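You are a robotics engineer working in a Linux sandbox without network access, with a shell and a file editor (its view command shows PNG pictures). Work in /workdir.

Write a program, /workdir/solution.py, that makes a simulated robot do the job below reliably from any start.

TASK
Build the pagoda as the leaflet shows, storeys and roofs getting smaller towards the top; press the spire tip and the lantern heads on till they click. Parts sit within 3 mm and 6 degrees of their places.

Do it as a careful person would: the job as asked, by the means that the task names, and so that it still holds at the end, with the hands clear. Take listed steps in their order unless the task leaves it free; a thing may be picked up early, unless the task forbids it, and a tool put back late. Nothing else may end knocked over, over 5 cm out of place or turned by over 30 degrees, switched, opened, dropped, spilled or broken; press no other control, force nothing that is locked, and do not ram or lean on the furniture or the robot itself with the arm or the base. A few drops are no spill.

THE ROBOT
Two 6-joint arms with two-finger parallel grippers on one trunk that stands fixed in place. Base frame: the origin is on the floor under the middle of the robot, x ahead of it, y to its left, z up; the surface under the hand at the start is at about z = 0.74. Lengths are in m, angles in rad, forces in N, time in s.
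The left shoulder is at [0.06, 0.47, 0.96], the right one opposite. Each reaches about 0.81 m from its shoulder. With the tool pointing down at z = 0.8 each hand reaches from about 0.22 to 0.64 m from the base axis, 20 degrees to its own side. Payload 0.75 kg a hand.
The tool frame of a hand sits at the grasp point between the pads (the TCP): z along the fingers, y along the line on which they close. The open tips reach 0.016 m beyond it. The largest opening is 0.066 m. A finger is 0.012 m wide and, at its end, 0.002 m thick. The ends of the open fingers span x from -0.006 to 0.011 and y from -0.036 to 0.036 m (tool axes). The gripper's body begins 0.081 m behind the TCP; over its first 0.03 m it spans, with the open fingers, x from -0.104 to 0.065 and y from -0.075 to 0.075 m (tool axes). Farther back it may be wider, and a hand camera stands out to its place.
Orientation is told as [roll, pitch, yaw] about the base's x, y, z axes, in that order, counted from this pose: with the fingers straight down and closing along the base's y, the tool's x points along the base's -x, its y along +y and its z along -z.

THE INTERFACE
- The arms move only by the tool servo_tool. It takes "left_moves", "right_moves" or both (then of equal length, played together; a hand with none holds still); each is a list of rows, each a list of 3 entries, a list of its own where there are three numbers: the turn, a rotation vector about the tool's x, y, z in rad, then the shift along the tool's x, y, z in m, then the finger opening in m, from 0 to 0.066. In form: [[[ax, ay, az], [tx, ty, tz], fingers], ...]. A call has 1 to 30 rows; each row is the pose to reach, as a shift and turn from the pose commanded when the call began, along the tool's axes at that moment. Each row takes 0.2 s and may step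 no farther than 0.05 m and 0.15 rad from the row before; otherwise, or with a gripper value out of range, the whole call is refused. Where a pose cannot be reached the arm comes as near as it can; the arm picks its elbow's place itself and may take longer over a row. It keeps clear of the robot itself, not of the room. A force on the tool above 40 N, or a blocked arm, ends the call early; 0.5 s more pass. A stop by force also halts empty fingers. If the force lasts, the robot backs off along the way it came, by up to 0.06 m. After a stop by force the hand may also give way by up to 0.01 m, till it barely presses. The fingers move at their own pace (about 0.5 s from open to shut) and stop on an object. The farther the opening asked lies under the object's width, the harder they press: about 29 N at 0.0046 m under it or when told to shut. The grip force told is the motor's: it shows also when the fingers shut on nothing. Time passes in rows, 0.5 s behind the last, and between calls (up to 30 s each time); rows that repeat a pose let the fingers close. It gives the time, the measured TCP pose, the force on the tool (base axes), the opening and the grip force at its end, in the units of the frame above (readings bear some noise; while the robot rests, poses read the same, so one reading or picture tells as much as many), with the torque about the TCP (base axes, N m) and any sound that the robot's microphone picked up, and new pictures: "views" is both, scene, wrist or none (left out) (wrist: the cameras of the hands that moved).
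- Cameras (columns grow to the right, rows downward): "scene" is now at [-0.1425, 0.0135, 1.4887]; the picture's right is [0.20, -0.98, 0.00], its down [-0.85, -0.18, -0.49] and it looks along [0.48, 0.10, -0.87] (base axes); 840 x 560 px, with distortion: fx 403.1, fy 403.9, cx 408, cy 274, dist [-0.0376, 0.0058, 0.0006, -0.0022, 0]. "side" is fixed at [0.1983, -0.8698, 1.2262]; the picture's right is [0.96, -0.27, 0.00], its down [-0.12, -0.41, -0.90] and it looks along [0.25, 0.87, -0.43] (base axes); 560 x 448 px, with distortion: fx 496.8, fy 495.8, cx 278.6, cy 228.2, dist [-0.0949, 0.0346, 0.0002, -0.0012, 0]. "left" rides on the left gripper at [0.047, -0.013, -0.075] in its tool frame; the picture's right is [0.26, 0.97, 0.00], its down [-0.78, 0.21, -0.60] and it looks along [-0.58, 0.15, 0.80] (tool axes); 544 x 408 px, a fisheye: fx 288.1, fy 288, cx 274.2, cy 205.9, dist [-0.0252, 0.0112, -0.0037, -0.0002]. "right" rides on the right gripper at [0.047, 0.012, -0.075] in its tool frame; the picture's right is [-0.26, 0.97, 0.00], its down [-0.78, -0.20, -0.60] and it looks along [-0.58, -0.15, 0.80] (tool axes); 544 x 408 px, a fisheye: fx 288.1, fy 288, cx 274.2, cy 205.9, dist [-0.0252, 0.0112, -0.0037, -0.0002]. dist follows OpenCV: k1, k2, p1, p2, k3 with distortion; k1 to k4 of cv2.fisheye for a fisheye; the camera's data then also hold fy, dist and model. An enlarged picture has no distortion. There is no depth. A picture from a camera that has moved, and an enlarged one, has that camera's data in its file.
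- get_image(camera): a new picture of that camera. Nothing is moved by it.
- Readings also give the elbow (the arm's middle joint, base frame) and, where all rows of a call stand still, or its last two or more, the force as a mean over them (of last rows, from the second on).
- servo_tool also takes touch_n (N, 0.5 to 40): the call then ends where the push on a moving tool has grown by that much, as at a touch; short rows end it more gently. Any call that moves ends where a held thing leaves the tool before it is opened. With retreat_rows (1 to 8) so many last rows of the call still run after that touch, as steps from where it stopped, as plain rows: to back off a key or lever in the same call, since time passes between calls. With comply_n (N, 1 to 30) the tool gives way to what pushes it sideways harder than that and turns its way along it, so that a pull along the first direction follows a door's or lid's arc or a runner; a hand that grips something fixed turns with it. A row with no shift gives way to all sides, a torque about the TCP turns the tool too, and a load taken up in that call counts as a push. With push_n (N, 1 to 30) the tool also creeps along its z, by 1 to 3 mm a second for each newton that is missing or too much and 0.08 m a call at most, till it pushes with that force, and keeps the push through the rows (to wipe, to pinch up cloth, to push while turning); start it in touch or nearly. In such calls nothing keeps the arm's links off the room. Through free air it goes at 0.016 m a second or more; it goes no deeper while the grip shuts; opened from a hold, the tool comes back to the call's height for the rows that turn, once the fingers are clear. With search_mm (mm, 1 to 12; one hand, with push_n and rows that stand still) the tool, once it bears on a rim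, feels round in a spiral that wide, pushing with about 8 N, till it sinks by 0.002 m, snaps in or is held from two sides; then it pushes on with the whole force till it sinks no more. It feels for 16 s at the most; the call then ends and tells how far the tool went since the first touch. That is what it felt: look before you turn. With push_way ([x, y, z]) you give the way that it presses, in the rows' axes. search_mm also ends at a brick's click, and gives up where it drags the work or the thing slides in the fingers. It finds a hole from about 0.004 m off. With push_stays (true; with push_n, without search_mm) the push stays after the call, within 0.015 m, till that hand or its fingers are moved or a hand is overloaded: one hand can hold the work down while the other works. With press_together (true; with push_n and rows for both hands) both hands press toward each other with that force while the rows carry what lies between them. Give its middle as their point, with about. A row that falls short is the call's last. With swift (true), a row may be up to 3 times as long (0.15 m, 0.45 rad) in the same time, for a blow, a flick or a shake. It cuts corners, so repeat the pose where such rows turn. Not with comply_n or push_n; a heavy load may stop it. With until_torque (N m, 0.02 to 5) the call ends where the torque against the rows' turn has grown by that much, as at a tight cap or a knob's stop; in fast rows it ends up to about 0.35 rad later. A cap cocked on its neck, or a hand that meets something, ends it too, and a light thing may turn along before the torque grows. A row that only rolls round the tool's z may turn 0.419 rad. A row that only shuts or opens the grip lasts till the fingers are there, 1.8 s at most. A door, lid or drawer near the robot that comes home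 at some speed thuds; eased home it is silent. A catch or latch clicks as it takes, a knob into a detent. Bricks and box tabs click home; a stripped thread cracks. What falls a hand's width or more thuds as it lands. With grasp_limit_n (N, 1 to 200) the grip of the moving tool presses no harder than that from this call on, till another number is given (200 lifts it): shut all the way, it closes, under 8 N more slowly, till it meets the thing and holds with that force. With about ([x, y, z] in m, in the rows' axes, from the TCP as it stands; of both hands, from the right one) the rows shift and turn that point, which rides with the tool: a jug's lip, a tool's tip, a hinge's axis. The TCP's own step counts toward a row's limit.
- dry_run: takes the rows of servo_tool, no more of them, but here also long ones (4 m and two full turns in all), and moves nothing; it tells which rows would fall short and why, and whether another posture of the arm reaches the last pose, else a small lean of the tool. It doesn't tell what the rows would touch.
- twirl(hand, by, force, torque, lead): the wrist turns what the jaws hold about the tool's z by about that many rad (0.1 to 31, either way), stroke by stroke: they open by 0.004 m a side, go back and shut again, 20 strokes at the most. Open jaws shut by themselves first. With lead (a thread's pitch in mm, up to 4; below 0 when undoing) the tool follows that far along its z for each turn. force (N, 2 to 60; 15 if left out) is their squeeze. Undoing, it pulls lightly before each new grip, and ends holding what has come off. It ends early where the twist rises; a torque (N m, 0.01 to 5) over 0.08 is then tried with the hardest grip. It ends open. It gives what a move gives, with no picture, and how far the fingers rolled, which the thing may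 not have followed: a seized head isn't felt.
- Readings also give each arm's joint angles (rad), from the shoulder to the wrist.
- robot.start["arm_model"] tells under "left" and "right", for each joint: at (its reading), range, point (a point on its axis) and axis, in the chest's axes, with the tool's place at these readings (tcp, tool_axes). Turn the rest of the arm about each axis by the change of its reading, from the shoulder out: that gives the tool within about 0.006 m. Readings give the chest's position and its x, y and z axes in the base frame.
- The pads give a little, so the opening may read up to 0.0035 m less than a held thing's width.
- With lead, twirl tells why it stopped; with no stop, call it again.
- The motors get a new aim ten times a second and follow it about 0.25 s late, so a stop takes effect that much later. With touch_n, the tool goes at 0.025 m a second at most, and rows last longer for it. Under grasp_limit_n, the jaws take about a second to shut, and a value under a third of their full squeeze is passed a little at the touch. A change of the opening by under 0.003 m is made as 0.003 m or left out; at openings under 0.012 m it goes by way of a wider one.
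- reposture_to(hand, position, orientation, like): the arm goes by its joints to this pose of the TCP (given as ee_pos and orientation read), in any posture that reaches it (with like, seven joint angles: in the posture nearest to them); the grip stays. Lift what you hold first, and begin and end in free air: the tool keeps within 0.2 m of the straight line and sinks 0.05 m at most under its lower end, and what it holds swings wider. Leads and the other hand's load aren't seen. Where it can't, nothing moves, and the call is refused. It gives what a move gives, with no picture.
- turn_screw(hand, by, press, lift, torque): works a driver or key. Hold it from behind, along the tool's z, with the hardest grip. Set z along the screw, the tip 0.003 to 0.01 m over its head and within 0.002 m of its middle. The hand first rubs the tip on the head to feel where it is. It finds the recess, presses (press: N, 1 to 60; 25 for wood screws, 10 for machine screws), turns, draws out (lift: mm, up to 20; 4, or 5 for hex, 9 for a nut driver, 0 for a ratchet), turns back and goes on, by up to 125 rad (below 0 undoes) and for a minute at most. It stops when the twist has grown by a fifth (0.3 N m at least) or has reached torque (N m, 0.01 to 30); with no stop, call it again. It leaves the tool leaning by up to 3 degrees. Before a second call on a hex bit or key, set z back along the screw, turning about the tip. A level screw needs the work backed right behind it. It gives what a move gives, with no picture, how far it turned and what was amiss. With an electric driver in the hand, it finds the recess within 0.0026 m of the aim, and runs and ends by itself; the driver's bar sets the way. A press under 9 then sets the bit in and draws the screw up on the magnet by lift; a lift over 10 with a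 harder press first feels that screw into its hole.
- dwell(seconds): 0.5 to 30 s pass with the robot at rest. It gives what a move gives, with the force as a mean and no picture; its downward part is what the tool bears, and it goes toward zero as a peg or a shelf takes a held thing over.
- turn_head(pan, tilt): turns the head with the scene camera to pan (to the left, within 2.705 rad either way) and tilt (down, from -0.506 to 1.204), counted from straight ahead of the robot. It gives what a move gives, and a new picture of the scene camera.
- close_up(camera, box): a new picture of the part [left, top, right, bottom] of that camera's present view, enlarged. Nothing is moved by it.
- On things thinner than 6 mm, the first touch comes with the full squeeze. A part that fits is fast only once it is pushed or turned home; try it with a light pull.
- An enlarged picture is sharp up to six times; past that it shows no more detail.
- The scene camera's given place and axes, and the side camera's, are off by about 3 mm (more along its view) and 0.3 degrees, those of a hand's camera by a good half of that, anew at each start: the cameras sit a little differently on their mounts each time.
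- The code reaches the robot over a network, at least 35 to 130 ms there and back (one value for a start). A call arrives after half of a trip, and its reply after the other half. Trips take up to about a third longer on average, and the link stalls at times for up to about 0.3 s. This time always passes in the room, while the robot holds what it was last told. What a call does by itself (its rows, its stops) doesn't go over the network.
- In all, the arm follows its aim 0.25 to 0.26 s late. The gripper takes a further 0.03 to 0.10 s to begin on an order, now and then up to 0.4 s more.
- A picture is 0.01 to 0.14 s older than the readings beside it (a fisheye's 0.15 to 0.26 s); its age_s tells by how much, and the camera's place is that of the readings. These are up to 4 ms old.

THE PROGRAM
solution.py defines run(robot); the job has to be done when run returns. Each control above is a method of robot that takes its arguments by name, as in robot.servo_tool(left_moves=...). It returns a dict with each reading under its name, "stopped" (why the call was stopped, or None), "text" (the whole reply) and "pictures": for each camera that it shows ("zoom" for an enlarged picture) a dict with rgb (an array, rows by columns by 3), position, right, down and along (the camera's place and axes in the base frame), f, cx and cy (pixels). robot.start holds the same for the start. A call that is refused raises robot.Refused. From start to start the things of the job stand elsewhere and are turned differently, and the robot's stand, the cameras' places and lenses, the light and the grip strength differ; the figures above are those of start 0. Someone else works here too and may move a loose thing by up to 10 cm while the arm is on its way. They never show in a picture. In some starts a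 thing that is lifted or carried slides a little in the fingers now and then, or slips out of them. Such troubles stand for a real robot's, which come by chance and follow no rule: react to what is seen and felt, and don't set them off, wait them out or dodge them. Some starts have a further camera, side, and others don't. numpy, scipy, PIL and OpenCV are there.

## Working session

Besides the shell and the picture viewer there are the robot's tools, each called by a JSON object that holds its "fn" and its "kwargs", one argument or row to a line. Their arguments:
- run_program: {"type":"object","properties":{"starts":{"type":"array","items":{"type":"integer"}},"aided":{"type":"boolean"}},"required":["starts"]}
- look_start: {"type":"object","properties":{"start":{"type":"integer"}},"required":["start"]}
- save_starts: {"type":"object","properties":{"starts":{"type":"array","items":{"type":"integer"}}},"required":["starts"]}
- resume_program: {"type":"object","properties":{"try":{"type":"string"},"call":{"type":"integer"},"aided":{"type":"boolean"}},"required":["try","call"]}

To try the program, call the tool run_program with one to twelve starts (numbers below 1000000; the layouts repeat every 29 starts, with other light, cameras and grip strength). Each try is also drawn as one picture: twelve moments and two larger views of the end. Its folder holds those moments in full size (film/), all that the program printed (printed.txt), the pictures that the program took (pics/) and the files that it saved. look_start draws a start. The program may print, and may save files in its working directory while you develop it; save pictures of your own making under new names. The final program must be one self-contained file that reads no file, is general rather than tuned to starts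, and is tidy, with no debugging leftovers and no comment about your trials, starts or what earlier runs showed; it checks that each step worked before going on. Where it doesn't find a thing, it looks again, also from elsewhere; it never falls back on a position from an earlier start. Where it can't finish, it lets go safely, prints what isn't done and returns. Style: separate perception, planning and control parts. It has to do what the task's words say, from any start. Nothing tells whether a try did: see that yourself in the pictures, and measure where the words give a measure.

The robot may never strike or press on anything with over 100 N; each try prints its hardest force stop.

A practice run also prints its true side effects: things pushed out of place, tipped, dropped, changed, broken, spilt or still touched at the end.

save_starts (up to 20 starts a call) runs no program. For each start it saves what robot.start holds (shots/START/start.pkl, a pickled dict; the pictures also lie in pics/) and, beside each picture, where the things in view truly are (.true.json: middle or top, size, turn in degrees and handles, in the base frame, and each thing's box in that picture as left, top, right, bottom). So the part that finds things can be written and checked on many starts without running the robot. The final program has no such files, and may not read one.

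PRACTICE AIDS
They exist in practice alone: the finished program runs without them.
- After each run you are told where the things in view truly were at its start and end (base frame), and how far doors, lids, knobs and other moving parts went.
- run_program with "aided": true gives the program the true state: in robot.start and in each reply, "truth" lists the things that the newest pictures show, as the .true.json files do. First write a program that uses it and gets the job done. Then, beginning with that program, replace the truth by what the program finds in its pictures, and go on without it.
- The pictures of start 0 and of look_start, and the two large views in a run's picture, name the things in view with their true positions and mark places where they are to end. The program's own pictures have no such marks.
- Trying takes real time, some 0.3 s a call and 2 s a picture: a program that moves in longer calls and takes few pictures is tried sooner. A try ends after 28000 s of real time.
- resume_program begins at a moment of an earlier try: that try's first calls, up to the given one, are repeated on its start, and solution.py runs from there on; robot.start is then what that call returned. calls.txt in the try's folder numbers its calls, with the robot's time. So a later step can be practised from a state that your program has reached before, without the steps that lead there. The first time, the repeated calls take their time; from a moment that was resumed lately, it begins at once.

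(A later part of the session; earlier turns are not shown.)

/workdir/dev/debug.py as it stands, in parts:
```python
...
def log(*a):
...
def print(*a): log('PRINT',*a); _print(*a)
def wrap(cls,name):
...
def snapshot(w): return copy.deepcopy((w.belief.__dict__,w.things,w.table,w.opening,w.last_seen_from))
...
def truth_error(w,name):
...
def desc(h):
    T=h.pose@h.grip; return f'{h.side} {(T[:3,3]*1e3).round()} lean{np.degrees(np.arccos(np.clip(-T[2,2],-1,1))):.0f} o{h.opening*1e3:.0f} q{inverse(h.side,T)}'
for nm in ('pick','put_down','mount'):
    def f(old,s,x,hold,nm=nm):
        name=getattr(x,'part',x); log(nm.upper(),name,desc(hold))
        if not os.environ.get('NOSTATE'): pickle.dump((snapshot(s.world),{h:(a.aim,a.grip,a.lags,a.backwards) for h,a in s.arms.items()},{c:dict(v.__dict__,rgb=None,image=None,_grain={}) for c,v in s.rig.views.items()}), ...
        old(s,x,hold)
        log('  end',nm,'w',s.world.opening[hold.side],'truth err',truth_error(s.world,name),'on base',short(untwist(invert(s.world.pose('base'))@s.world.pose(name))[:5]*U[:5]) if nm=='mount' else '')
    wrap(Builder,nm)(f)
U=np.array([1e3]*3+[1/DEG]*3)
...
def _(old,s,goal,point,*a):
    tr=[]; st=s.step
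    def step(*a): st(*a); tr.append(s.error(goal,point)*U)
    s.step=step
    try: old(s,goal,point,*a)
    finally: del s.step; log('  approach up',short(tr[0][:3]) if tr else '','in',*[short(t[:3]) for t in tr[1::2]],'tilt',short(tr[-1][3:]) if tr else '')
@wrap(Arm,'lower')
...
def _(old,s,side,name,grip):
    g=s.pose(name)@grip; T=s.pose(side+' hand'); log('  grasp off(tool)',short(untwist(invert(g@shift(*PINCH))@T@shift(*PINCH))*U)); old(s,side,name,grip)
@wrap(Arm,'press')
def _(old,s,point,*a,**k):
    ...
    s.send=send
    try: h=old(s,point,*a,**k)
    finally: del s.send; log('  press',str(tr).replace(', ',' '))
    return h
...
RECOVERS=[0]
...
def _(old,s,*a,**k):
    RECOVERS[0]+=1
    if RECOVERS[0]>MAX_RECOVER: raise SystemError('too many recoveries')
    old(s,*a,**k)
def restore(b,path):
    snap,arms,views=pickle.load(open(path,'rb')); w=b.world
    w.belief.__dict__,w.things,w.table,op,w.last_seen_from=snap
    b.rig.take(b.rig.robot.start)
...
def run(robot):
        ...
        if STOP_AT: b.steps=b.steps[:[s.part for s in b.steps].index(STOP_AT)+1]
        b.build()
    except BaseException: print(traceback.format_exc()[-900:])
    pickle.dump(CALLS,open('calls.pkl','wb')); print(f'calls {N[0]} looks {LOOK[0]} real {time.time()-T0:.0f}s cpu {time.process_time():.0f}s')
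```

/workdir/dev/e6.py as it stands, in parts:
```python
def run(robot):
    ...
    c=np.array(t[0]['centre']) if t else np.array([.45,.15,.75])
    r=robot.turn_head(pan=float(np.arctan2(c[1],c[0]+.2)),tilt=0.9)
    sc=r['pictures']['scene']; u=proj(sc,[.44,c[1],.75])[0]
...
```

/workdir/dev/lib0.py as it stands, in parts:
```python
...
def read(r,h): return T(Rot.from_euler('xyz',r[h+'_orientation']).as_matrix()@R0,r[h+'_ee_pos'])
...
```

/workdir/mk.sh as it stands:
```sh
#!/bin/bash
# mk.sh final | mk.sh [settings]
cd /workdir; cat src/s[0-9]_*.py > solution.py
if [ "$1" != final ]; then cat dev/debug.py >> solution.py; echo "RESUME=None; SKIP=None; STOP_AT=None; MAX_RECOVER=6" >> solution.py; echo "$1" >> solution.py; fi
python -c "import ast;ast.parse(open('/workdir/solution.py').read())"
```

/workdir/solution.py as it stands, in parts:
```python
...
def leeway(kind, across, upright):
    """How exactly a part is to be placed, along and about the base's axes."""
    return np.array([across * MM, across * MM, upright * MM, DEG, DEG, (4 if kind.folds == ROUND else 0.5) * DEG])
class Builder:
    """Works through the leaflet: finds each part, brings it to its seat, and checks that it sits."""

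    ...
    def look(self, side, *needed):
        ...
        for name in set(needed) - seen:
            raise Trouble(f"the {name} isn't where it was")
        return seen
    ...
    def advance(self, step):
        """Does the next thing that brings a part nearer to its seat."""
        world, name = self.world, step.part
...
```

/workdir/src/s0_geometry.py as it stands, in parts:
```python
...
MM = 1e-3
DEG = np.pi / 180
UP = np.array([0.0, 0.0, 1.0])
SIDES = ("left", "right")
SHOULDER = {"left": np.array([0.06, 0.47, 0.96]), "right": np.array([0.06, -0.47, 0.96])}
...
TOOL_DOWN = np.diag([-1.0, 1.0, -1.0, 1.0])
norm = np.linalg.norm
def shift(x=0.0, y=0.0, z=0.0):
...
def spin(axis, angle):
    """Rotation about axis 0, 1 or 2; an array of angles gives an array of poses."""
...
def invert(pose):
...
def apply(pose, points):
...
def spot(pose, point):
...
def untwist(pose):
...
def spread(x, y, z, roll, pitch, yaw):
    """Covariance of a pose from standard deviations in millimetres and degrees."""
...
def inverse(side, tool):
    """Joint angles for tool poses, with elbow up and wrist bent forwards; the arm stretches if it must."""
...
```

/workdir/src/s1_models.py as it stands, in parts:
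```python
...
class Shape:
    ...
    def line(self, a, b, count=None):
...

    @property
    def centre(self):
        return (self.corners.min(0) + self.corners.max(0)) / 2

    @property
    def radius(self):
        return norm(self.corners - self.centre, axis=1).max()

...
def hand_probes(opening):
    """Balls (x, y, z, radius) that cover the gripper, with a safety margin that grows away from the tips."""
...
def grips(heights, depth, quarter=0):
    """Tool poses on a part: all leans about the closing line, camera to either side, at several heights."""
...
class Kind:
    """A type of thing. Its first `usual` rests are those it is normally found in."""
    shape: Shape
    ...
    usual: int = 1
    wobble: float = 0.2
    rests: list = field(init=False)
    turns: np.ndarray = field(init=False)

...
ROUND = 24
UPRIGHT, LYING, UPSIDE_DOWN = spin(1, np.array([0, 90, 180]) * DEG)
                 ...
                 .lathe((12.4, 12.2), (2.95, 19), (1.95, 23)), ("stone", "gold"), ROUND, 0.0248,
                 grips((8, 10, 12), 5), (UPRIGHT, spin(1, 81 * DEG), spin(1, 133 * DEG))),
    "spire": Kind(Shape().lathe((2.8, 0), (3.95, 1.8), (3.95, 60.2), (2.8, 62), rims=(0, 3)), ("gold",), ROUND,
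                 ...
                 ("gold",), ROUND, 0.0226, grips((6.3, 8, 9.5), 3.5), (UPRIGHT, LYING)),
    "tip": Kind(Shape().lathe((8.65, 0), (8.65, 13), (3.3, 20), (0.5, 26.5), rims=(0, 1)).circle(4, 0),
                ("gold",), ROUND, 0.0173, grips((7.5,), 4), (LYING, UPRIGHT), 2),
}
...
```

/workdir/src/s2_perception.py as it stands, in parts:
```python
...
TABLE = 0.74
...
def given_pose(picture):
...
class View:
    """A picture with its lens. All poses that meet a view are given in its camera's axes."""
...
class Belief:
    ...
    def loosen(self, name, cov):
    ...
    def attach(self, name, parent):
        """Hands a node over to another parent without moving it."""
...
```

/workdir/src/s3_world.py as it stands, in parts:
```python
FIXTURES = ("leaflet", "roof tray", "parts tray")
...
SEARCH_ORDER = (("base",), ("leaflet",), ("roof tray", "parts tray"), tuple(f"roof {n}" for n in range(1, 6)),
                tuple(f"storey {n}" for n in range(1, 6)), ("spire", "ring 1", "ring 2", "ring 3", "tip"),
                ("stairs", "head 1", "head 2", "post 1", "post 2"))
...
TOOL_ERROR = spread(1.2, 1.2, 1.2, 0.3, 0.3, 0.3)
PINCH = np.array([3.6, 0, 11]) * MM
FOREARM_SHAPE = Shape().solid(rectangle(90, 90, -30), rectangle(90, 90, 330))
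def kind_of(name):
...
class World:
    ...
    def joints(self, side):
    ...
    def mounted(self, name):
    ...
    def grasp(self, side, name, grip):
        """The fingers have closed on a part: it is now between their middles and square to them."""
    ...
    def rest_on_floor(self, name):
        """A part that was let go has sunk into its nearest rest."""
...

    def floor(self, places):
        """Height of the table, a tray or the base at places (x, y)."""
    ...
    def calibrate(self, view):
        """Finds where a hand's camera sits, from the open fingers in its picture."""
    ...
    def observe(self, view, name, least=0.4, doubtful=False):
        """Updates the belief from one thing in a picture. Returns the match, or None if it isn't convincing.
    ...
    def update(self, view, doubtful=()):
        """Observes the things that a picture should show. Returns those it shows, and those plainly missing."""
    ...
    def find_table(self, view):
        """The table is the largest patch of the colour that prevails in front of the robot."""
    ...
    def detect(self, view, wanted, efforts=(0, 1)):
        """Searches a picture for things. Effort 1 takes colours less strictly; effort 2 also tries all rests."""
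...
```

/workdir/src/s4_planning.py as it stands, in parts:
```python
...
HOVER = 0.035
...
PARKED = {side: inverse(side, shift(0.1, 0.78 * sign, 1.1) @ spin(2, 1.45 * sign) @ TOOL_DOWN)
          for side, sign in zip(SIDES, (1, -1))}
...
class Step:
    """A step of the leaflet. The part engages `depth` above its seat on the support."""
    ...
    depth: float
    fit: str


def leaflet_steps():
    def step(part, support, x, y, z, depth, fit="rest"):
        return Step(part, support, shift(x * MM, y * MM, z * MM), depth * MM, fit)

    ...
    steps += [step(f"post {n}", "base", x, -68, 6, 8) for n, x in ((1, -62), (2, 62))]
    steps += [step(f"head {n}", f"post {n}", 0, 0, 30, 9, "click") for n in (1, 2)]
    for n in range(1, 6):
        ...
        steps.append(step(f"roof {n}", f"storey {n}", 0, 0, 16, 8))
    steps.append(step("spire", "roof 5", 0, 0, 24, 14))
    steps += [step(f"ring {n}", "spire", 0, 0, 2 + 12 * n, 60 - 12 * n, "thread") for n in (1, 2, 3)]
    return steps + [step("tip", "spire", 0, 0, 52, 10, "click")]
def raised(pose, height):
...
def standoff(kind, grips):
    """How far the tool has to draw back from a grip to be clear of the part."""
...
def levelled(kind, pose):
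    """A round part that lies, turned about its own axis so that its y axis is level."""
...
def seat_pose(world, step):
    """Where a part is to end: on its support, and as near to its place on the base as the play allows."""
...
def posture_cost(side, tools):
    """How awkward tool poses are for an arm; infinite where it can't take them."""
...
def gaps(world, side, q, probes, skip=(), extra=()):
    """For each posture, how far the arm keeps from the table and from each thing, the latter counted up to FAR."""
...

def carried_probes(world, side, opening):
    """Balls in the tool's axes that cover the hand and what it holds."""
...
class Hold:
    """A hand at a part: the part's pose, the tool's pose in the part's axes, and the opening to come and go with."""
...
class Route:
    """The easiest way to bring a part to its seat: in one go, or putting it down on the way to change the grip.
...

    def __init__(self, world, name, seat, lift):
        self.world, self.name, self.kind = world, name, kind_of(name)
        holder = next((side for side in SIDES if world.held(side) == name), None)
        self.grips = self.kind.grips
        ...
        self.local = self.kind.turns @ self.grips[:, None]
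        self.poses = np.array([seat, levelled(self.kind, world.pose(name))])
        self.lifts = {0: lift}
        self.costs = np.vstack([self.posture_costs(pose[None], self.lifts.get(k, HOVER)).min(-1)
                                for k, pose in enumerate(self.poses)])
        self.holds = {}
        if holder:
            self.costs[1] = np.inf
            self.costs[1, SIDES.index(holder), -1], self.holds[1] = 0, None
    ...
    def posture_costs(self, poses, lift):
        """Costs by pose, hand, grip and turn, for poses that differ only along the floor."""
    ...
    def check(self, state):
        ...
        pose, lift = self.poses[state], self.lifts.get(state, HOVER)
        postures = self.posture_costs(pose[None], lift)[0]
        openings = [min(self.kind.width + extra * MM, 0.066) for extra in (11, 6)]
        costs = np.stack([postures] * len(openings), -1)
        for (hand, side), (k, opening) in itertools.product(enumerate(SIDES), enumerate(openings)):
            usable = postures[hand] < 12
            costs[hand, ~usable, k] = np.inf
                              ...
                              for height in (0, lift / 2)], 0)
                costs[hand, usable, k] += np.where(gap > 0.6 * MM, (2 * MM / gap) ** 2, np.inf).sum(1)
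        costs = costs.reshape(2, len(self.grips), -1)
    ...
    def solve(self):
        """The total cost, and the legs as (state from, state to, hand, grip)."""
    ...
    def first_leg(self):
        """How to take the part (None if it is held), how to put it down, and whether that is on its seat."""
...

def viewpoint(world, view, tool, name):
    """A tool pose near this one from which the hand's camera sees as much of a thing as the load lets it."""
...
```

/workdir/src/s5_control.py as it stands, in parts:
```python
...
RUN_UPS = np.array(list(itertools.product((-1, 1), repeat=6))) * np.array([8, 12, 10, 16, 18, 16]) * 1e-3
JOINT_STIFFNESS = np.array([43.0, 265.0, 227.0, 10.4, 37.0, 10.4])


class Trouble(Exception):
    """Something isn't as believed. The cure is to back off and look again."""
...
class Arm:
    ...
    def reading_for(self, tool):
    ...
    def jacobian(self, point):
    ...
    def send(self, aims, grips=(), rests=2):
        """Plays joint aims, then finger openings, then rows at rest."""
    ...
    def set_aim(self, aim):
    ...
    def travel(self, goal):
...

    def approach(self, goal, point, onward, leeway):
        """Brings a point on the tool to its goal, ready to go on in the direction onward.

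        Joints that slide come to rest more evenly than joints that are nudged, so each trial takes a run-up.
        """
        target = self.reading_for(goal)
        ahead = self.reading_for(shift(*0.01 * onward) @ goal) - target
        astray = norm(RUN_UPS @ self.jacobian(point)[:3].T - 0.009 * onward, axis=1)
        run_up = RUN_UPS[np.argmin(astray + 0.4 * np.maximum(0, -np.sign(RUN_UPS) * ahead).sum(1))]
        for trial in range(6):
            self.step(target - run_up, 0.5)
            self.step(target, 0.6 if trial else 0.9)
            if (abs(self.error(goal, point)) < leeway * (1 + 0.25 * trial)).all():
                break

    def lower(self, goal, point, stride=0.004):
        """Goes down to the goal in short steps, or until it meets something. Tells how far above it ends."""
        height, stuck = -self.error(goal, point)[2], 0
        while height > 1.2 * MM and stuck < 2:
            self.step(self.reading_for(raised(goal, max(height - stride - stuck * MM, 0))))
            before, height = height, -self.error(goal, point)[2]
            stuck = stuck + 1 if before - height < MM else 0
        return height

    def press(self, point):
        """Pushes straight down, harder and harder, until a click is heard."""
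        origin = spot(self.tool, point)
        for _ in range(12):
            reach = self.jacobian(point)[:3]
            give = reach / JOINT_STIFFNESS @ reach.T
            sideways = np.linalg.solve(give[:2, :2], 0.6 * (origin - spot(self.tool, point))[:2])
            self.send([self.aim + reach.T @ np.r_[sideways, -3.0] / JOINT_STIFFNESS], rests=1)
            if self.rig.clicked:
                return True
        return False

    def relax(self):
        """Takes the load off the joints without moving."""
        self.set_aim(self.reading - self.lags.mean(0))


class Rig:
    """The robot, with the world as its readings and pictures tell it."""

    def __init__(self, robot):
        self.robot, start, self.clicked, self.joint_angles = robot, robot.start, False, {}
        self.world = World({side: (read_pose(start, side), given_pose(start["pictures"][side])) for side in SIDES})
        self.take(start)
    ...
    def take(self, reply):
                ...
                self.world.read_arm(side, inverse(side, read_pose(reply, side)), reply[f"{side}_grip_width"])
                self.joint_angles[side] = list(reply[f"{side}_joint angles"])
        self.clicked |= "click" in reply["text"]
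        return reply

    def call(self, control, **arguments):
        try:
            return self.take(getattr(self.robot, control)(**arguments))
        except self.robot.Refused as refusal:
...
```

View /workdir/pics/x.png

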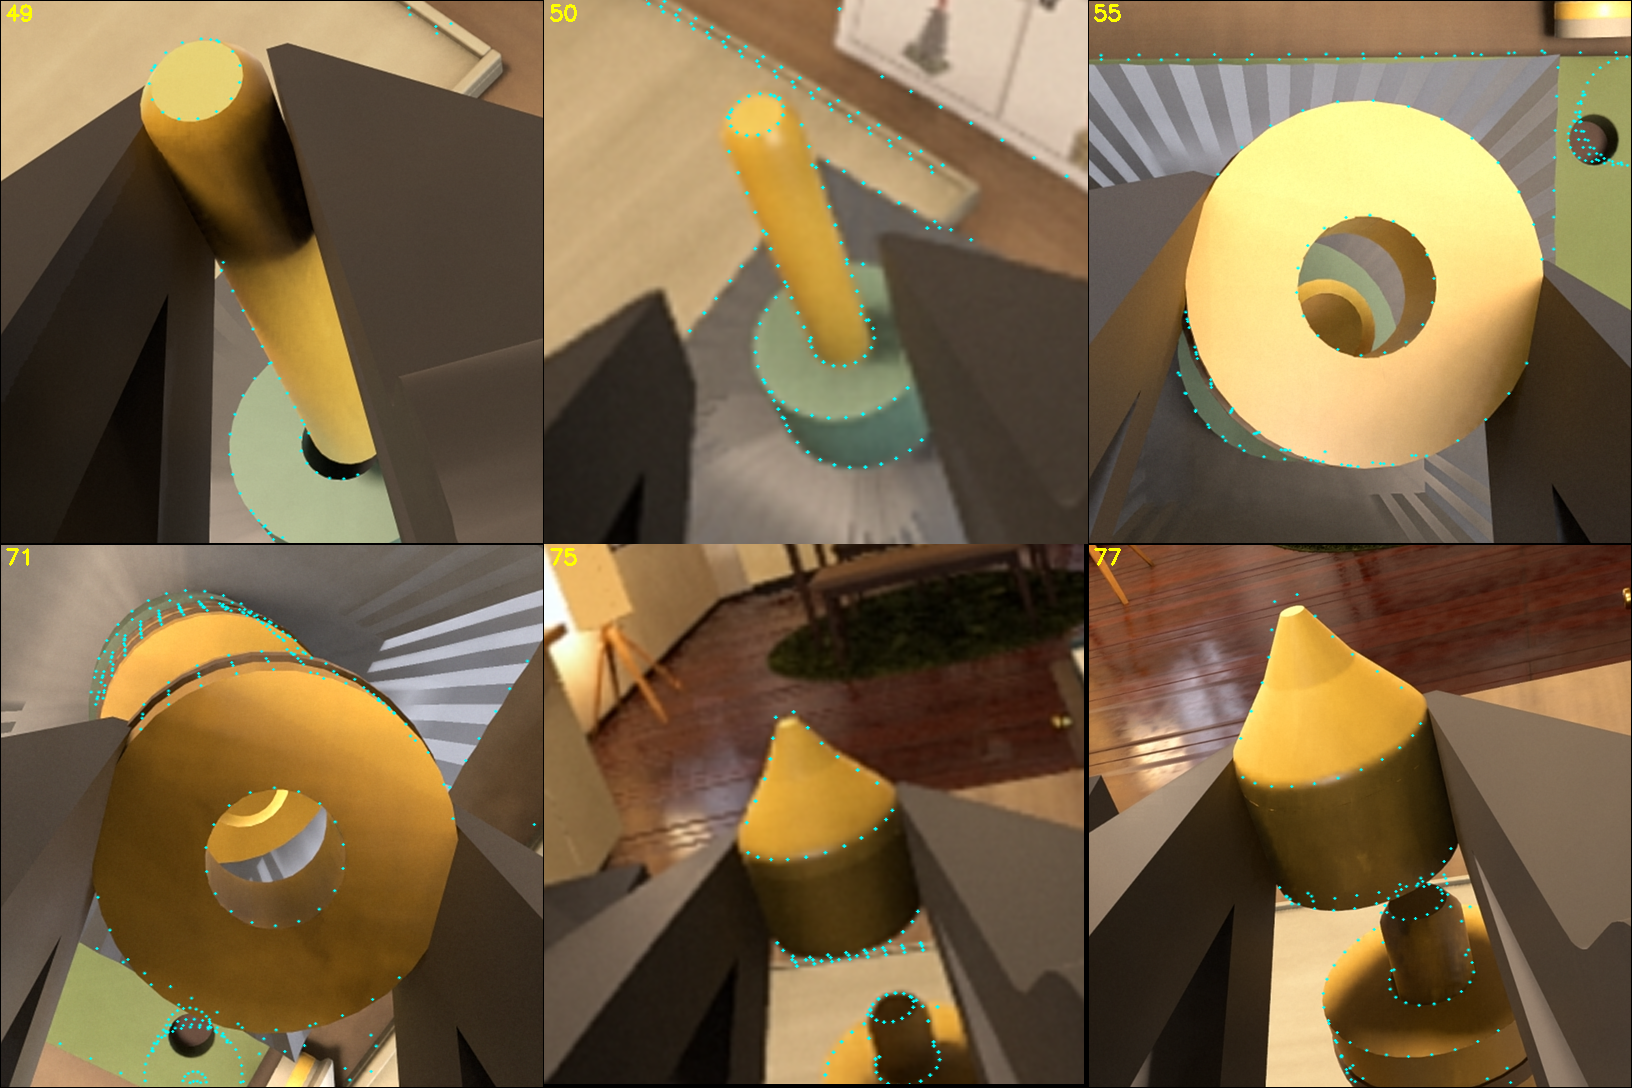

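```bash
cd /workdir
python - <<'E'
p='src/s1_models.py'; s=open(p).read()
s=s.replace('''    wobble: float = 0.2
''','''    wobble: float = 0.2
    knob: float = 0.0
''')
s=s.replace('''"""A type of thing. Its first `usual` rests are those it is normally found in."""''','''"""A type of thing. Its first `usual` rests are those it is normally found in; it is pressed on at `knob`."""''')
s=s.replace("spin(1, 133 * DEG))),","spin(1, 133 * DEG)), knob=19),")
s=s.replace("(3.3, 20), (0.5, 26.5), rims=(0, 1))","(3.3, 20), (0.8, 26), rims=(0, 1, 3))")
s=s.replace("(LYING, UPRIGHT), 2),","(LYING, UPRIGHT), 2, knob=20),")
open(p,'w').write(s)

p='src/s4_planning.py'; s=open(p).read()
s=s.replace('"roof 5", 0, 0, 24, 14))','"roof 5", 0, 0, 22, 16))')
s=s.replace('''0, 0, 2 + 12 * n, 60 - 12 * n, "thread")''','''0, 0, 4 + 12 * n, 58 - 12 * n)''')
s=s.replace('''    fit: str
''','''    clicks: bool
''').replace('''depth, fit="rest"):
        return Step(part, support, shift(x * MM, y * MM, z * MM), depth * MM, fit)''','''depth, clicks=False):
        return Step(part, support, shift(x * MM, y * MM, z * MM), depth * MM, clicks)''').replace('"click")','True)')
s=s.replace('''def carried_probes(''','''def cramp_cost(gap):
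    """The cost of working at these gaps; infinite where the hand would touch something."""
    return np.where(gap > 0.6 * MM, (2 * MM / np.maximum(gap, 0.6 * MM)) ** 2, np.inf).sum(-1)


def carried_probes(''')
s=s.replace('''    def __init__(self, world, name, seat, lift):
        self.world, self.name, self.kind = world, name, kind_of(name)
''','''    def __init__(self, world, step, regrip=False):
        name = self.name = step.part
        self.world, self.kind = world, kind_of(name)
''')
s=s.replace('''        self.poses = np.array([seat, levelled(self.kind, world.pose(name))])
        self.lifts = {0: lift}
        self.costs = np.vstack([self.posture_costs(pose[None], self.lifts.get(k, HOVER)).min(-1)
                                for k, pose in enumerate(self.poses)])
        self.holds = {}
        if holder:
''','''        self.poses = np.array([seat_pose(world, step), levelled(self.kind, world.pose(name))])
        self.lifts, self.care = {0: step.depth + 0.02}, {0: 2.5 if step.clicks else 1.0}
        self.costs = np.vstack([self.posture_costs(pose[None], self.lifts.get(k, HOVER)).min(-1) * self.care.get(k, 1)
                                for k, pose in enumerate(self.poses)])
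        self.holds = {}
        if holder:
            self.costs[0, :, -1] += 100 * regrip
''')
s=s.replace('''        postures = self.posture_costs(pose[None], lift)[0]
''','''        postures = self.posture_costs(pose[None], lift)[0] * self.care.get(state, 1)
''').replace("usable = postures[hand] < 12","usable = postures[hand] < 12 * self.care.get(state, 1)")
s=s.replace("np.where(gap > 0.6 * MM, (2 * MM / gap) ** 2, np.inf).sum(1)","cramp_cost(gap)")
s=s.replace('''def viewpoint(world''','''def pressing_pose(world, step):
    """The part's height on its pin, as an upright pose on the axis of its seat."""
    return shift(*seat_pose(world, step)[:2, 3], world.pose(step.part)[2, 3])


def pressing_holds(world, step):
    """Ways to set the fingertips on a part's knob, the straightest first."""
    kind, pose, opening, found = kind_of(step.part), pressing_pose(world, step), 0.02, []
    for side in SIDES:
        heading = spin(2, np.arctan2(*(pose[:2, 3] - SHOULDER[side][:2])[::-1]))
        local = (heading @ kind.turns @ grips((kind.knob + 1,), 0)[:, None]).reshape(-1, 4, 4)
        local = local[local[:, 2, 2] < -0.6]
        q = inverse(side, pose @ local)
        costs = (np.maximum(posture_cost(side, pose @ local), posture_cost(side, raised(pose @ local, 0.02)))
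                 + (q[:, 3] / 0.3) ** 2 + cramp_cost(gaps(world, side, q, hand_probes(opening), [step.part])))
        found += [(cost, Hold(side, pose, grip, opening)) for cost, grip in zip(costs, local) if np.isfinite(cost)]
    return [hold for _, hold in sorted(found, key=lambda entry: entry[0])]


def lookouts(world, around):
    """Hands and tool poses for looking over the table from above, the nearest to a place first."""
    found = []
    for place in itertools.product(*[np.arange(low + 0.07, high, 0.17) for low, high in world.table.T]):
        options = []
        for side in SIDES:
            heading = shift(*place, TABLE) @ spin(2, np.arctan2(*(place - SHOULDER[side][:2])[::-1]))
            tools = (heading @ spin(2, np.array([[0], [np.pi / 2], [-np.pi / 2]])) @ spin(1, np.arange(-4, 3) * 0.2)
                     @ shift(z=0.14) @ TOOL_DOWN).reshape(-1, 4, 4)
            clear = gaps(world, side, inverse(side, tools), hand_probes(0.066)).min(1) > 0.02
            options += [(cost, side, tool) for cost, tool in zip(posture_cost(side, tools[clear]), tools[clear])]
        cost, side, tool = min(options, key=lambda entry: entry[0], default=(np.inf, None, None))
        if np.isfinite(cost):
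            found.append((norm(place - around[:2]), side, tool))
    return [entry[1:] for entry in sorted(found, key=lambda entry: entry[0])]


def viewpoint(world''')
open(p,'w').write(s)

p='src/s5_control.py'; s=open(p).read()
a=s.index('    def approach('); b=s.index('    def relax(')
s=s[:a]+'''    def approach(self, goal, point, onward, leeway):
        """Brings a point on the tool to its goal, ready to go on in the direction onward.

        Joints that slide come to rest more evenly than joints that are nudged, so each trial takes a run-up.
        The first stops short, as the lags aren't known yet. A tool that has overshot isn't drawn back.
        """
        target, short = (self.reading_for(shift(*-way * onward) @ goal) for way in (0, 0.003))
        astray = norm(RUN_UPS @ self.jacobian(point)[:3].T - 0.009 * onward, axis=1)
        run_up = RUN_UPS[np.argmin(astray + 1.3 * np.maximum(0, np.sign(RUN_UPS) * (short - target)).sum(1))]
        self.step(short - run_up, 0.5)
        self.step(short, 0.9)
        for trial in range(6):
            if trial or norm(np.cross(self.error(goal, point)[:3], onward)) > 1.5 * leeway[0]:
                self.step(target - run_up, 0.5)
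            self.step(target, 0.5)
            error = self.error(goal, point)
            if (abs(error) < leeway * (1 + 0.25 * trial)).all() or error[:3] @ onward < -0.002:
                break

    def loaded(self, point, force):
        """The aim that adds this force, and no torque, at a point on the tool."""
        return self.aim + self.jacobian(point)[:3].T @ force / JOINT_STIFFNESS

    def lower(self, goal, point, firm):
        """Goes down to the goal in short steps, or until something bears a firm push. Tells how far above it ends."""
        height, stuck = -self.error(goal, point)[2], 0
        while height > 1.2 * MM and stuck < 7 and self.force < firm + (0 if stuck else 4):
            if self.force > TOUCH:
                self.set_aim(self.loaded(point, -2.5 * UP))
            else:
                self.step(self.reading_for(raised(goal, max(height - 0.004, 0) - stuck * MM)))
            before, height = height, -self.error(goal, point)[2]
            stuck = stuck + 1 if before - height < MM else 0
        return height

    def press(self, point, way):
        """Pushes straight down, harder and harder, until a click is heard or the tool has gone more than way."""
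        origin, self.rig.clicked = spot(self.tool, point), False
        for _ in range(20):
            reach, drift = self.jacobian(point)[:3], spot(self.tool, point) - origin
            if self.rig.clicked or self.force > HARDEST or norm(drift[:2]) > 0.007 or -drift[2] > way:
                break
            sideways = np.linalg.solve((reach / JOINT_STIFFNESS @ reach.T)[:2, :2], -0.5 * drift[:2])
            self.send([self.loaded(point, np.r_[sideways, -3.0]) - self.lag * 0], rests=1)
        while self.force > 2 * TOUCH:
            self.send([self.aim + 0.4 * (self.reading - self.lag - self.aim)], rests=1)

'''.replace(" - self.lag * 0","")+s[b:]
s=s.replace('''10.4, 37.0, 10.4])
''','''10.4, 37.0, 10.4])
TOUCH, HARDEST = 5.5, 34.0
''')
s=s.replace('''    @property
    def lag(self):''','''    @property
    def force(self):
        """How hard the tool presses down; about 2 N of it are the joints' friction."""
        return self.rig.forces[self.side][2]

    @property
    def lag(self):''')
s=s.replace('''        self.robot, start, self.clicked, self.joint_angles = robot, robot.start, False, {}
''','''        self.robot, start = robot, robot.start
        self.clicked, self.thudded, self.joint_angles, self.forces = False, False, {}, {}
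''')
s=s.replace('''                self.joint_angles[side] = list(reply[f"{side}_joint angles"])
        self.clicked |= "click" in reply["text"]
''','''                self.joint_angles[side] = list(reply[f"{side}_joint angles"])
                self.forces[side] = reply[f"{side}_ft_force"]
        heard = reply["text"].partition("heard:")[2].partition("\\n")[0]
        self.clicked |= "click" in heard
        self.thudded |= "thud" in heard
''')
open(p,'w').write(s)

p='src/s3_world.py'; s=open(p).read()
s=s.replace('''    def floor(self, places):''','''    def relocate_base(self, view):
        """Searches for a base that was moved; what stands on it has gone along."""
        carried = {name for name in self.things if self.mounted(name)}
        self.things -= carried | {"base"}
        self.detect(view, ["base"])
        self.things |= carried | {"base"}

    def floor(self, places):''')
open(p,'w').write(s)
E
cat > src/s6_job.py <<'E'
# ======================================================================================================
# The job
# ======================================================================================================

EVERYTHING = sum(SEARCH_ORDER, ())
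MOST_FAILURES = 8


def leeway(kind, across, upright):
    """How exactly a part is to be placed, along and about the base's axes."""
    return np.array([across * MM, across * MM, upright * MM, DEG, DEG, (4 if kind.folds == ROUND else 0.5) * DEG])


class Builder:
    """Works through the leaflet: finds each part, brings it to its seat, and checks that it sits."""

    def __init__(self, robot):
        self.rig = Rig(robot)
        self.world, self.arms, self.steps = self.rig.world, self.rig.arms, leaflet_steps()
        self.failures = {step.part: 0 for step in self.steps}
        self.pressed, self.waiting, self.unsure = set(), {}, False

    def build(self):
        self.attempt(self.begin)
        for _ in range(200):
            step = self.next_step()
            if step is None:
                self.attempt(self.recover)
                if self.next_step() is None:
                    break
            elif not self.attempt(self.advance, step):
                self.failures[step.part] += 1
            if self.unsure or self.rig.thudded:
                self.attempt(self.recover)

    def attempt(self, action, *arguments):
        try:
            action(*arguments)
        except Trouble as trouble:
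            print(f"Trouble: {trouble}.")
            self.unsure = True
            return False
        return True

    def done(self, step):
        return self.world.mounted(step.part) and (step.part in self.pressed or not step.clicks)

    def next_step(self):
        """The first step that is neither done, nor given up, nor behind one that was."""
        blocked, held = set(), {self.world.held(side) for side in SIDES}
        steps = []
        for step in self.steps:
            if not self.done(step):
                if self.failures[step.part] >= MOST_FAILURES or step.support in blocked:
                    blocked |= {step.part, step.support} - {"base"}
                else:
                    steps.append(step)
        return next((step for step in steps if step.part in held), steps[0] if steps else None)

    def finish(self):
        """Lets go of what is still held, clears the hands away and tells how the job stands."""
        for side in SIDES:
            self.attempt(self.let_go, side)
            self.attempt(self.park, side)
        undone = [step.part for step in self.steps if not self.done(step)]
        print("Not done: " + ", ".join(undone) + "." if undone else "The pagoda is built.")

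    # ---- Looking ----

    def begin(self):
        for side in SIDES:
            self.world.calibrate(self.rig.views[side])
            self.arms[side].relax()
            self.park(side)
        picture = self.rig.call("turn_head", pan=0.15, tilt=0.9)["pictures"]["scene"]
        self.world.belief.local["scene"] = given_pose(picture)
        self.rig.views["scene"] = View("scene", picture)
        self.world.find_table(self.rig.views["scene"])
        self.world.detect(self.rig.views["scene"], ["base", "leaflet"])
        self.survey()

    def park(self, side):
        """Takes an arm out of the way; one that holds a part waits over the place it took it from."""
        goal = self.waiting[side] if self.world.held(side) else PARKED[side]
        if abs(self.world.joints(side) - goal).max() > 0.15:
            self.arms[side].travel(goal)

    def survey(self):
        """Checks all things in an enlarged picture of the table, and searches for those that have gone."""
        world = self.world
        (near, right), (far, left) = world.table
        corners = np.array([[x, y, TABLE] for x in (near, min(far, near + 0.65)) for y in (right, left)])
        view = self.rig.close_up("scene", corners, 3, 2)
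        if "base" in world.things and not world.observe(view, "base", doubtful=True):
            world.relocate_base(view)
        while self.forget(*world.update(view)):
            pass
        world.detect(view, EVERYTHING, (0, 1, 2))
        self.unsure = self.rig.thudded = False

    def forget(self, seen, missing):
        """Drops the missing things from the world, but none that is held or bears another. Tells if there were any."""
        bearing = {step.support for step in self.steps if self.world.mounted(step.part)}
        gone = missing - bearing - {"base"} - {self.world.held(side) for side in SIDES}
        self.world.things -= gone
        self.pressed -= gone
        return bool(gone)

    def recover(self):
        for side, arm in self.arms.items():
            name = self.world.held(side)
            arm.relax()
            if name and not self.holds(side, name):
                self.world.belief.attach(name, None)
                self.world.things.remove(name)
                arm.fingers(kind_of(name).width)
            self.park(side)
        self.survey()

    def search(self, step):
        """Looks for a part from above with the hands' cameras, on its seat as well as on the table."""
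        world, name = self.world, step.part
        around = world.pose(name if name in world.belief.slot else "scene")[:3, 3]
        for side, tool in lookouts(world, around)[:12]:
            self.park(SIDES[side == "left"])
            self.arms[side].grip = 0.066
            self.arms[side].travel(inverse(side, tool))
            view = self.rig.picture(side)
            world.update(view)
            world.detect(view, [name, "base"], (0, 1, 2))
            if {name, "base"} <= world.things:
                return
        raise Trouble(f"the {name} can't be found")

    def look(self, side, *needed):
        world = self.world
        seen, missing = world.update(self.rig.picture(side), doubtful=needed)
        self.unsure |= any(world.belief.parent[name] is None and name not in FIXTURES for name in missing)
        for name in sorted(set(needed) - seen):
            raise Trouble(f"the {name} isn't where it was")

    def look_closely(self, side, name, below):
        """An enlarged look at a small part and at what lies under it."""
        shape, pose = kind_of(name).shape, self.world.pose(name)
        if shape.radius < 0.035:
            points = np.vstack([apply(raised(pose, -drop), shape.corners) for drop in (0, below)])
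            self.world.update(self.rig.close_up(side, points))

    def holds(self, side, name):
        return -0.004 < self.world.opening[side] - kind_of(name).width < 0.002

    # ---- Handling ----

    def advance(self, step):
        """Does the next thing that brings a part nearer to its seat."""
        world, name = self.world, step.part
        if not {name, "base"} <= world.things:
            return self.search(step)
        if world.mounted(name):
            return self.press_home(step)
        route = Route(world, step, regrip=self.failures[name] % 3 == 2)
        if not route.legs:
            raise Trouble(f"no grip brings the {name} to its seat")
        take, put, last = route.first_leg()
        self.park(SIDES[put.side == "left"])
        if take:
            return self.pick(name, take)
        return self.mount(step, put) if last else self.put_down(name, put)

    def pick(self, name, hold):
        world, arm, kind = self.world, self.arms[hold.side], kind_of(name)
        grip = invert(world.pose(name)) @ hold.pose @ hold.grip

        def tool(back):
            return world.pose(name) @ grip @ shift(z=-back)

        back = standoff(kind, grip)
        arm.grip = hold.opening
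        arm.travel(inverse(arm.side, tool(back)))
        for _ in range(3):
            self.look(arm.side, name)
            if norm(arm.error(tool(back), PINCH)[:3]) < 0.008:
                break
            arm.line(tool(back))
        above = back - 0.026
        arm.line(tool(above + 0.008))
        self.look(arm.side, name)
        arm.approach(tool(above), PINCH, tool(0)[:3, 2], leeway(kind, 1.0, 2.0))
        for _ in range(3):
            arm.step(arm.reading_for(tool(0)))
            if (abs(arm.error(tool(0), PINCH)) < leeway(kind, 1.5, 1.2) * [1, 1, 1, 2, 2, 3]).all():
                break
        arm.relax()
        arm.fingers(*np.arange(hold.opening - 0.004, kind.width - 0.005, -0.004), 0, 0)
        if not self.holds(arm.side, name):
            arm.fingers(hold.opening)
            arm.line(tool(back))
            raise Trouble(f"the fingers didn't close on the {name}")
        world.grasp(arm.side, name, grip)
        self.waiting[arm.side] = inverse(arm.side, raised(arm.tool, HOVER))
        arm.line(raised(arm.tool, HOVER))

    def release(self, arm, name, opening):
        grip = invert(self.world.belief.local[name])
        arm.relax()
        self.world.belief.attach(name, None)
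        arm.fingers(*np.arange(kind_of(name).width, opening, 0.004), opening)
        arm.line(arm.tool @ shift(z=-standoff(kind_of(name), grip)), stride=0.006)

    def let_go(self, side):
        """Sets a held part down where it was taken from."""
        arm, name = self.arms[side], self.world.held(side)
        if name:
            self.park(side)
            arm.lower(raised(arm.tool, -2 * HOVER), PINCH, TOUCH)
            self.release(arm, name, min(kind_of(name).width + 0.008, 0.066))

    def put_down(self, name, hold):
        world, arm = self.world, self.arms[hold.side]
        pose = hold.pose @ hold.grip @ world.belief.local[name]

        def tool(height):
            return raised(pose, height) @ invert(world.belief.local[name])

        arm.travel(inverse(arm.side, tool(HOVER)))
        self.look(arm.side, name)
        arm.line(tool(0.007))
        arm.lower(tool(-0.008), PINCH, TOUCH)
        self.release(arm, name, hold.opening)
        world.rest_on_floor(name)
        self.look(arm.side, name)

    def mount(self, step, hold):
        """Sets the held part into or onto its seat and lets go."""
        world, arm, name, kind = self.world, self.arms[hold.side], step.part, kind_of(step.part)
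        turn = hold.grip @ world.belief.local[name]

        def tool(height, attempt=0):
            aside = 0.45 * MM * np.sqrt(attempt) * np.array([np.cos(2.4 * attempt), np.sin(2.4 * attempt)])
            return shift(*aside, height) @ seat_pose(world, step) @ turn @ invert(world.belief.local[name])

        hover = step.depth + 0.02
        arm.travel(inverse(arm.side, viewpoint(world, self.rig.views[arm.side], tool(hover), step.support)))
        self.look(arm.side, name, step.support)
        arm.line(tool(hover), tool(step.depth + 0.009))
        self.rig.clicked = False
        for attempt in range(8):
            self.look(arm.side, name)
            self.look_closely(arm.side, name, 0.02)
            foot = world.belief.local[name][:3, 3]
            if attempt and step.clicks:
                # A part that may be on its pin stays low: lifted farther, it would pull its support out.
                arm.step(arm.reading_for(tool(step.depth + 0.002, attempt)))
            else:
                arm.approach(tool(step.depth + 0.002, attempt), foot, -UP, leeway(kind, 0.4, 1))
            height = arm.lower(tool(-0.004, attempt), foot, 12 if step.clicks else 7) - 0.004
            if height < step.depth - (0.0015 if step.clicks else 0.004):
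                break
            arm.step(arm.reading_for(raised(arm.tool, 0.004 if step.clicks else 0.008)))
        else:
            raise Trouble(f"the {name} doesn't go on")
        self.release(arm, name, hold.opening)
        world.belief.attach(name, "base")
        if self.rig.clicked:
            self.pressed.add(name)
        self.check_seat(arm.side, step)

    def check_seat(self, side, step):
        """Looks whether a part that was let go sits as it should, and if so takes that as known."""
        world, name = self.world, step.part
        world.belief.loosen(name, spread(1, 1, 2, 3, 3, 1))
        self.look(side, name)
        self.look_closely(side, name, 0)
        seat = seat_pose(world, step)
        pose = invert(seat) @ world.pose(name)
        aside, height, tilt = norm(pose[:2, 3]), pose[2, 3], np.arccos(min(pose[2, 2], 1))
        loose = step.clicks and name not in self.pressed
        if aside > 0.004 or height > (step.depth if loose else 0.003) or tilt > (15 if loose else 5) * DEG:
            self.pressed.discard(name)
            if aside > 0.004 or not step.clicks:
                world.belief.attach(name, None)
            raise Trouble(f"the {name} doesn't sit right")
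        if not loose:
            folds = kind_of(name).folds
            yaw = np.arctan2(pose[1, 0], pose[0, 0])
            yaw = yaw if folds == ROUND else np.round(yaw * folds / (2 * np.pi)) * 2 * np.pi / folds
            world.seat(name, step.support, step.seat @ spin(2, yaw))

    def press_home(self, step):
        """Takes the knob of a part that sits on its pin between the fingertips, and presses till it clicks."""
        world, name = self.world, step.part
        holds = pressing_holds(world, step)
        if not holds:
            raise Trouble(f"no hand can press on the {name}")
        hold = holds[3 * self.failures[name] % len(holds)]
        arm = self.arms[hold.side]

        def tool(height):
            return raised(pressing_pose(world, step), height) @ hold.grip

        self.park(SIDES[hold.side == "left"])
        arm.grip = hold.opening
        arm.travel(inverse(arm.side, tool(0.022)))
        self.look(arm.side, name)
        self.look_closely(arm.side, name, 0.01)
        arm.line(tool(0.009))
        arm.approach(tool(0), FINGERTIPS, -UP, leeway(kind_of(name), 0.6, 1))
        arm.relax()
        arm.fingers(0.016, 0.012, 0.008, 0, 0)
        start = spot(arm.tool, FINGERTIPS)[2]
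        arm.press(FINGERTIPS, step.depth + 0.005)
        sunk = start - spot(arm.tool, FINGERTIPS)[2]
        arm.relax()
        arm.fingers(0.009, 0.013, hold.opening)
        arm.line(raised(arm.tool, 0.025), stride=0.006)
        world.belief.local[name] = world.belief.local[name] @ shift(z=-np.clip(sunk - 0.002, 0, step.depth))
        if self.rig.clicked:
            self.pressed.add(name)
        self.check_seat(arm.side, step)
        if name not in self.pressed:
            raise Trouble(f"the {name} didn't click")


def run(robot):
    builder = Builder(robot)
    try:
        builder.build()
    finally:
        builder.finish()
E
sed -i 's/^PINCH = np.array(\[3.6, 0, 11\]) \* MM/PINCH, FINGERTIPS = np.array([[3.6, 0, 11], [3.6, 0, 15.5]]) * MM/' src/s3_world.py
python - <<'E'
p='/workdir/dev/debug.py'; s=open(p).read()
s=s.replace("""for nm in ('pick','put_down','mount'):
    def f(old,s,x,hold,nm=nm):
        name=getattr(x,'part',x); log(nm.upper(),name,desc(hold))
        if not os.environ.get('NOSTATE'): pickle.dump((snapshot(s.world),{h:(a.aim,a.grip,a.lags,a.backwards) for h,a in s.arms.items()},{c:dict(v.__dict__,rgb=None,image=None,_grain={}) for c,v in s.rig.views.items()}),open(f'state{N[0]}.pkl','wb'))
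""","""def dump_state(s):
    pickle.dump((snapshot(s.world),{h:(a.aim,a.grip,a.lags,a.backwards) for h,a in s.arms.items()},{c:dict(v.__dict__,rgb=None,image=None,_grain={}) for c,v in s.rig.views.items()},(s.failures,s.pressed,s.waiting)),open(f'state{N[0]}.pkl','wb'))
@wrap(Builder,'press_home')
def _(old,s,step):
    log('PRESS',step.part); dump_state(s); old(s,step)
@wrap(Builder,'search')
def _(old,s,step):
    log('SEARCH',step.part); dump_state(s); old(s,step)
@wrap(Builder,'check_seat')
def _(old,s,side,step):
    lc=s.look_closely
    def f(*a):
        lc(*a); log('  seat',step.part,short(untwist(invert(seat_pose(s.world,step))@s.world.pose(step.part))[:3]*1e3),'tilt %.1f'%np.degrees(np.arccos(min(1,s.world.pose(step.part)[2,2]))),'truth err',truth_error(s.world,step.part))
    s.look_closely=f
    try: old(s,side,step)
    finally: del s.look_closely
for nm in ('pick','put_down','mount'):
    def f(old,s,x,hold,nm=nm):
        name=getattr(x,'part',x); log(nm.upper(),name,desc(hold)); dump_state(s)
""")
s=s.replace("""        log('  end',nm,'w',s.world.opening[hold.side],'truth err',truth_error(s.world,name),'on base',short(untwist(invert(s.world.pose('base'))@s.world.pose(name))[:5]*U[:5]) if nm=='mount' else '')
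""","")
s=s.replace("short(tr[0][:3]) if tr else '','in',*[short(t[:3]) for t in tr[1::2]],","*[short(t[:3]) for t in tr if abs(t[2])<4.5],'n',len(tr),")
s=s.replace("""    tr=[]; st=s.step
    def step(*a): st(*a); tr.append(short(s.error(goal,point)[:3]*1e3)+str(round(s.rig.reply[s.side+'_ft_force'][2])))
    s.step=step
    try: h=old(s,goal,point,*a,**k)
    finally: del s.step;""","""    tr=[]; st=s.set_aim
    def step(*a): st(*a); tr.append(short(s.error(goal,point)[:3]*1e3)+str(round(s.rig.reply[s.side+'_ft_force'][2])))
    s.set_aim=step
    try: h=old(s,goal,point,*a,**k)
    finally: del s.set_aim;""")
s=s.replace("log('  grasp off(tool)',","log('  grasp w%.1f'%((s.opening[side]-kind_of(name).width)*1e3),")
s=s.replace("log('  press',str(tr).replace(', ',' '))","log('  press w%.1f'%(s.world.opening[s.side]*1e3),str(tr).replace(', ',' '))")
s=s.replace("""    snap,arms,views=pickle.load(open(path,'rb')); w=b.world
""","""    snap,arms,views,*more=pickle.load(open(path,'rb')); w=b.world
    if more: b.failures,b.pressed,b.waiting=more[0]
""")
s=s.replace("""    RECOVERS[0]+=1
""","""    RECOVERS[0]+=1; log('RECOVER'); dump_state(s)
""")
s=s.replace("""        b.build()
""","""        globals().get('SETUP',lambda b:0)(b)
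        b.build(); b.finish()
""")
open(p,'w').write(s)
E
./mk.sh "MAX_RECOVER=2; STOP_AT='head 2'; RESUME='/workdir/runs/014_start24/state180.pkl'
def SETUP(b): b.world.belief.local['head 1']=b.world.belief.local['head 1']@shift(z=.003); b.world.belief.loosen('head 1',spread(1,1,2,3,3,1))"; sed -n 178,181p runs/014_start24/calls.txt
```

```text
178 316.9 s get_image
179 323.5 s servo_tool
180 325.9 s servo_tool
181 331.4 s servo_tool
```

{"fn": "resume_program", "kwargs": {
  "try": "014_start24",
  "call": 180,
  "aided": true
}}

```text
start 24: the program ran to its end; ended at 483 s after 141 calls; force stops 0; side effects: none; picture: runs/016_start24/film.png
truly, at the start (base frame, m): pagoda base middle [0.405, 0.164, 0.76], turned -83.0 degrees; stone stairs middle [0.28, 0.0, 0.761], turned -90.0 degrees; first storey middle [0.5, -0.17, 0.758], turned -90.0 degrees; first roof middle [0.516, 0.334, 0.762], turned -176.0 degrees; second storey middle [0.425, 0.0, 0.758], turned -90.0 degrees; second roof middle [0.379, 0.358, 0.762], turned -92.0 degrees; third storey middle [0.425, -0.085, 0.758], turned -90.0 degrees; third roof middle [0.558, 0.5, 0.762], turned 9.0 degrees; fourth storey middle [0.491, -0.018, 0.758], turned 56.0 degrees; fourth roof middle [0.308, 0.51, 0.762], turned -92.0 degrees; fifth storey middle [0.599, -0.12, 0.752], turned -4.0 degrees; fifth roof middle [0.416, 0.592, 0.759], turned -119.0 degrees; spire middle [0.425, -0.175, 0.777], turned -90.0 degrees; spire ring middle [0.398, -0.258, 0.746], turned 136.0 degrees; spire ring middle [0.35, -0.055, 0.752], turned -90.0 degrees; spire ring middle [0.364, -0.106, 0.752], turned -5.0 degrees
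truly, at the end (base frame, m): pagoda base middle [0.405, 0.164, 0.76], turned -83.0 degrees; stone stairs middle [0.375, 0.16, 0.761], turned -83.0 degrees; first storey middle [0.5, -0.17, 0.758], turned -90.0 degrees; first roof middle [0.516, 0.334, 0.762], turned -176.0 degrees; second storey middle [0.425, 0.0, 0.758], turned -90.0 degrees; second roof middle [0.379, 0.358, 0.762], turned -92.0 degrees; third storey middle [0.425, -0.085, 0.758], turned -90.0 degrees; third roof middle [0.558, 0.5, 0.762], turned 9.0 degrees; fourth storey middle [0.491, -0.018, 0.758], turned 56.0 degrees; fourth roof middle [0.308, 0.51, 0.762], turned -92.0 degrees; fifth storey middle [0.599, -0.12, 0.752], turned -4.0 degrees; fifth roof middle [0.416, 0.592, 0.759], turned -119.0 degrees; spire middle [0.425, -0.175, 0.777], turned -90.0 degrees; spire ring middle [0.398, -0.258, 0.746], turned 136.0 degrees; spire ring middle [0.35, -0.055, 0.752], turned -90.0 degrees; spire ring middle [0.364, -0.106, 0.752], turned -5.0 degrees
Trouble: the head 1 doesn't sit right.
Trouble: the head 1 doesn't go on.
Trouble: the head 1 isn't where it was.
Traceback (most recent call last):
  File "solution.py", line 2029, in run
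    b.build(); b.finish()
    ~~~~~~~^^
  File "solution.py", line 1600, in build
    self.attempt(self.recover)
    ~~~~~~~~~~~~^^^^^^^^^^^^^^
  File "solution.py", line 1604, in attempt
    action(*arguments)
    ~~~~~~^^^^^^^^^^^^
  File "solution.py", line 1908, in <lambda>
    old=getattr(cls,name); setattr(cls,name,lambda self,*a,**k:f(old,self,*a,**k))
                                                               ~^^^^^^^^^^^^^^^^^
  File "solution.py", line 2012, in _
    if RECOVERS[0]>MAX_RECOVER: raise SystemError('too many recoveries')
                                ^^^^^^^^^^^^^^^^^^^^^^^^^^^^^^^^^^^^^^^^
SystemError: too many recoveries

calls 321 looks 27 real 508s cpu 18s
```

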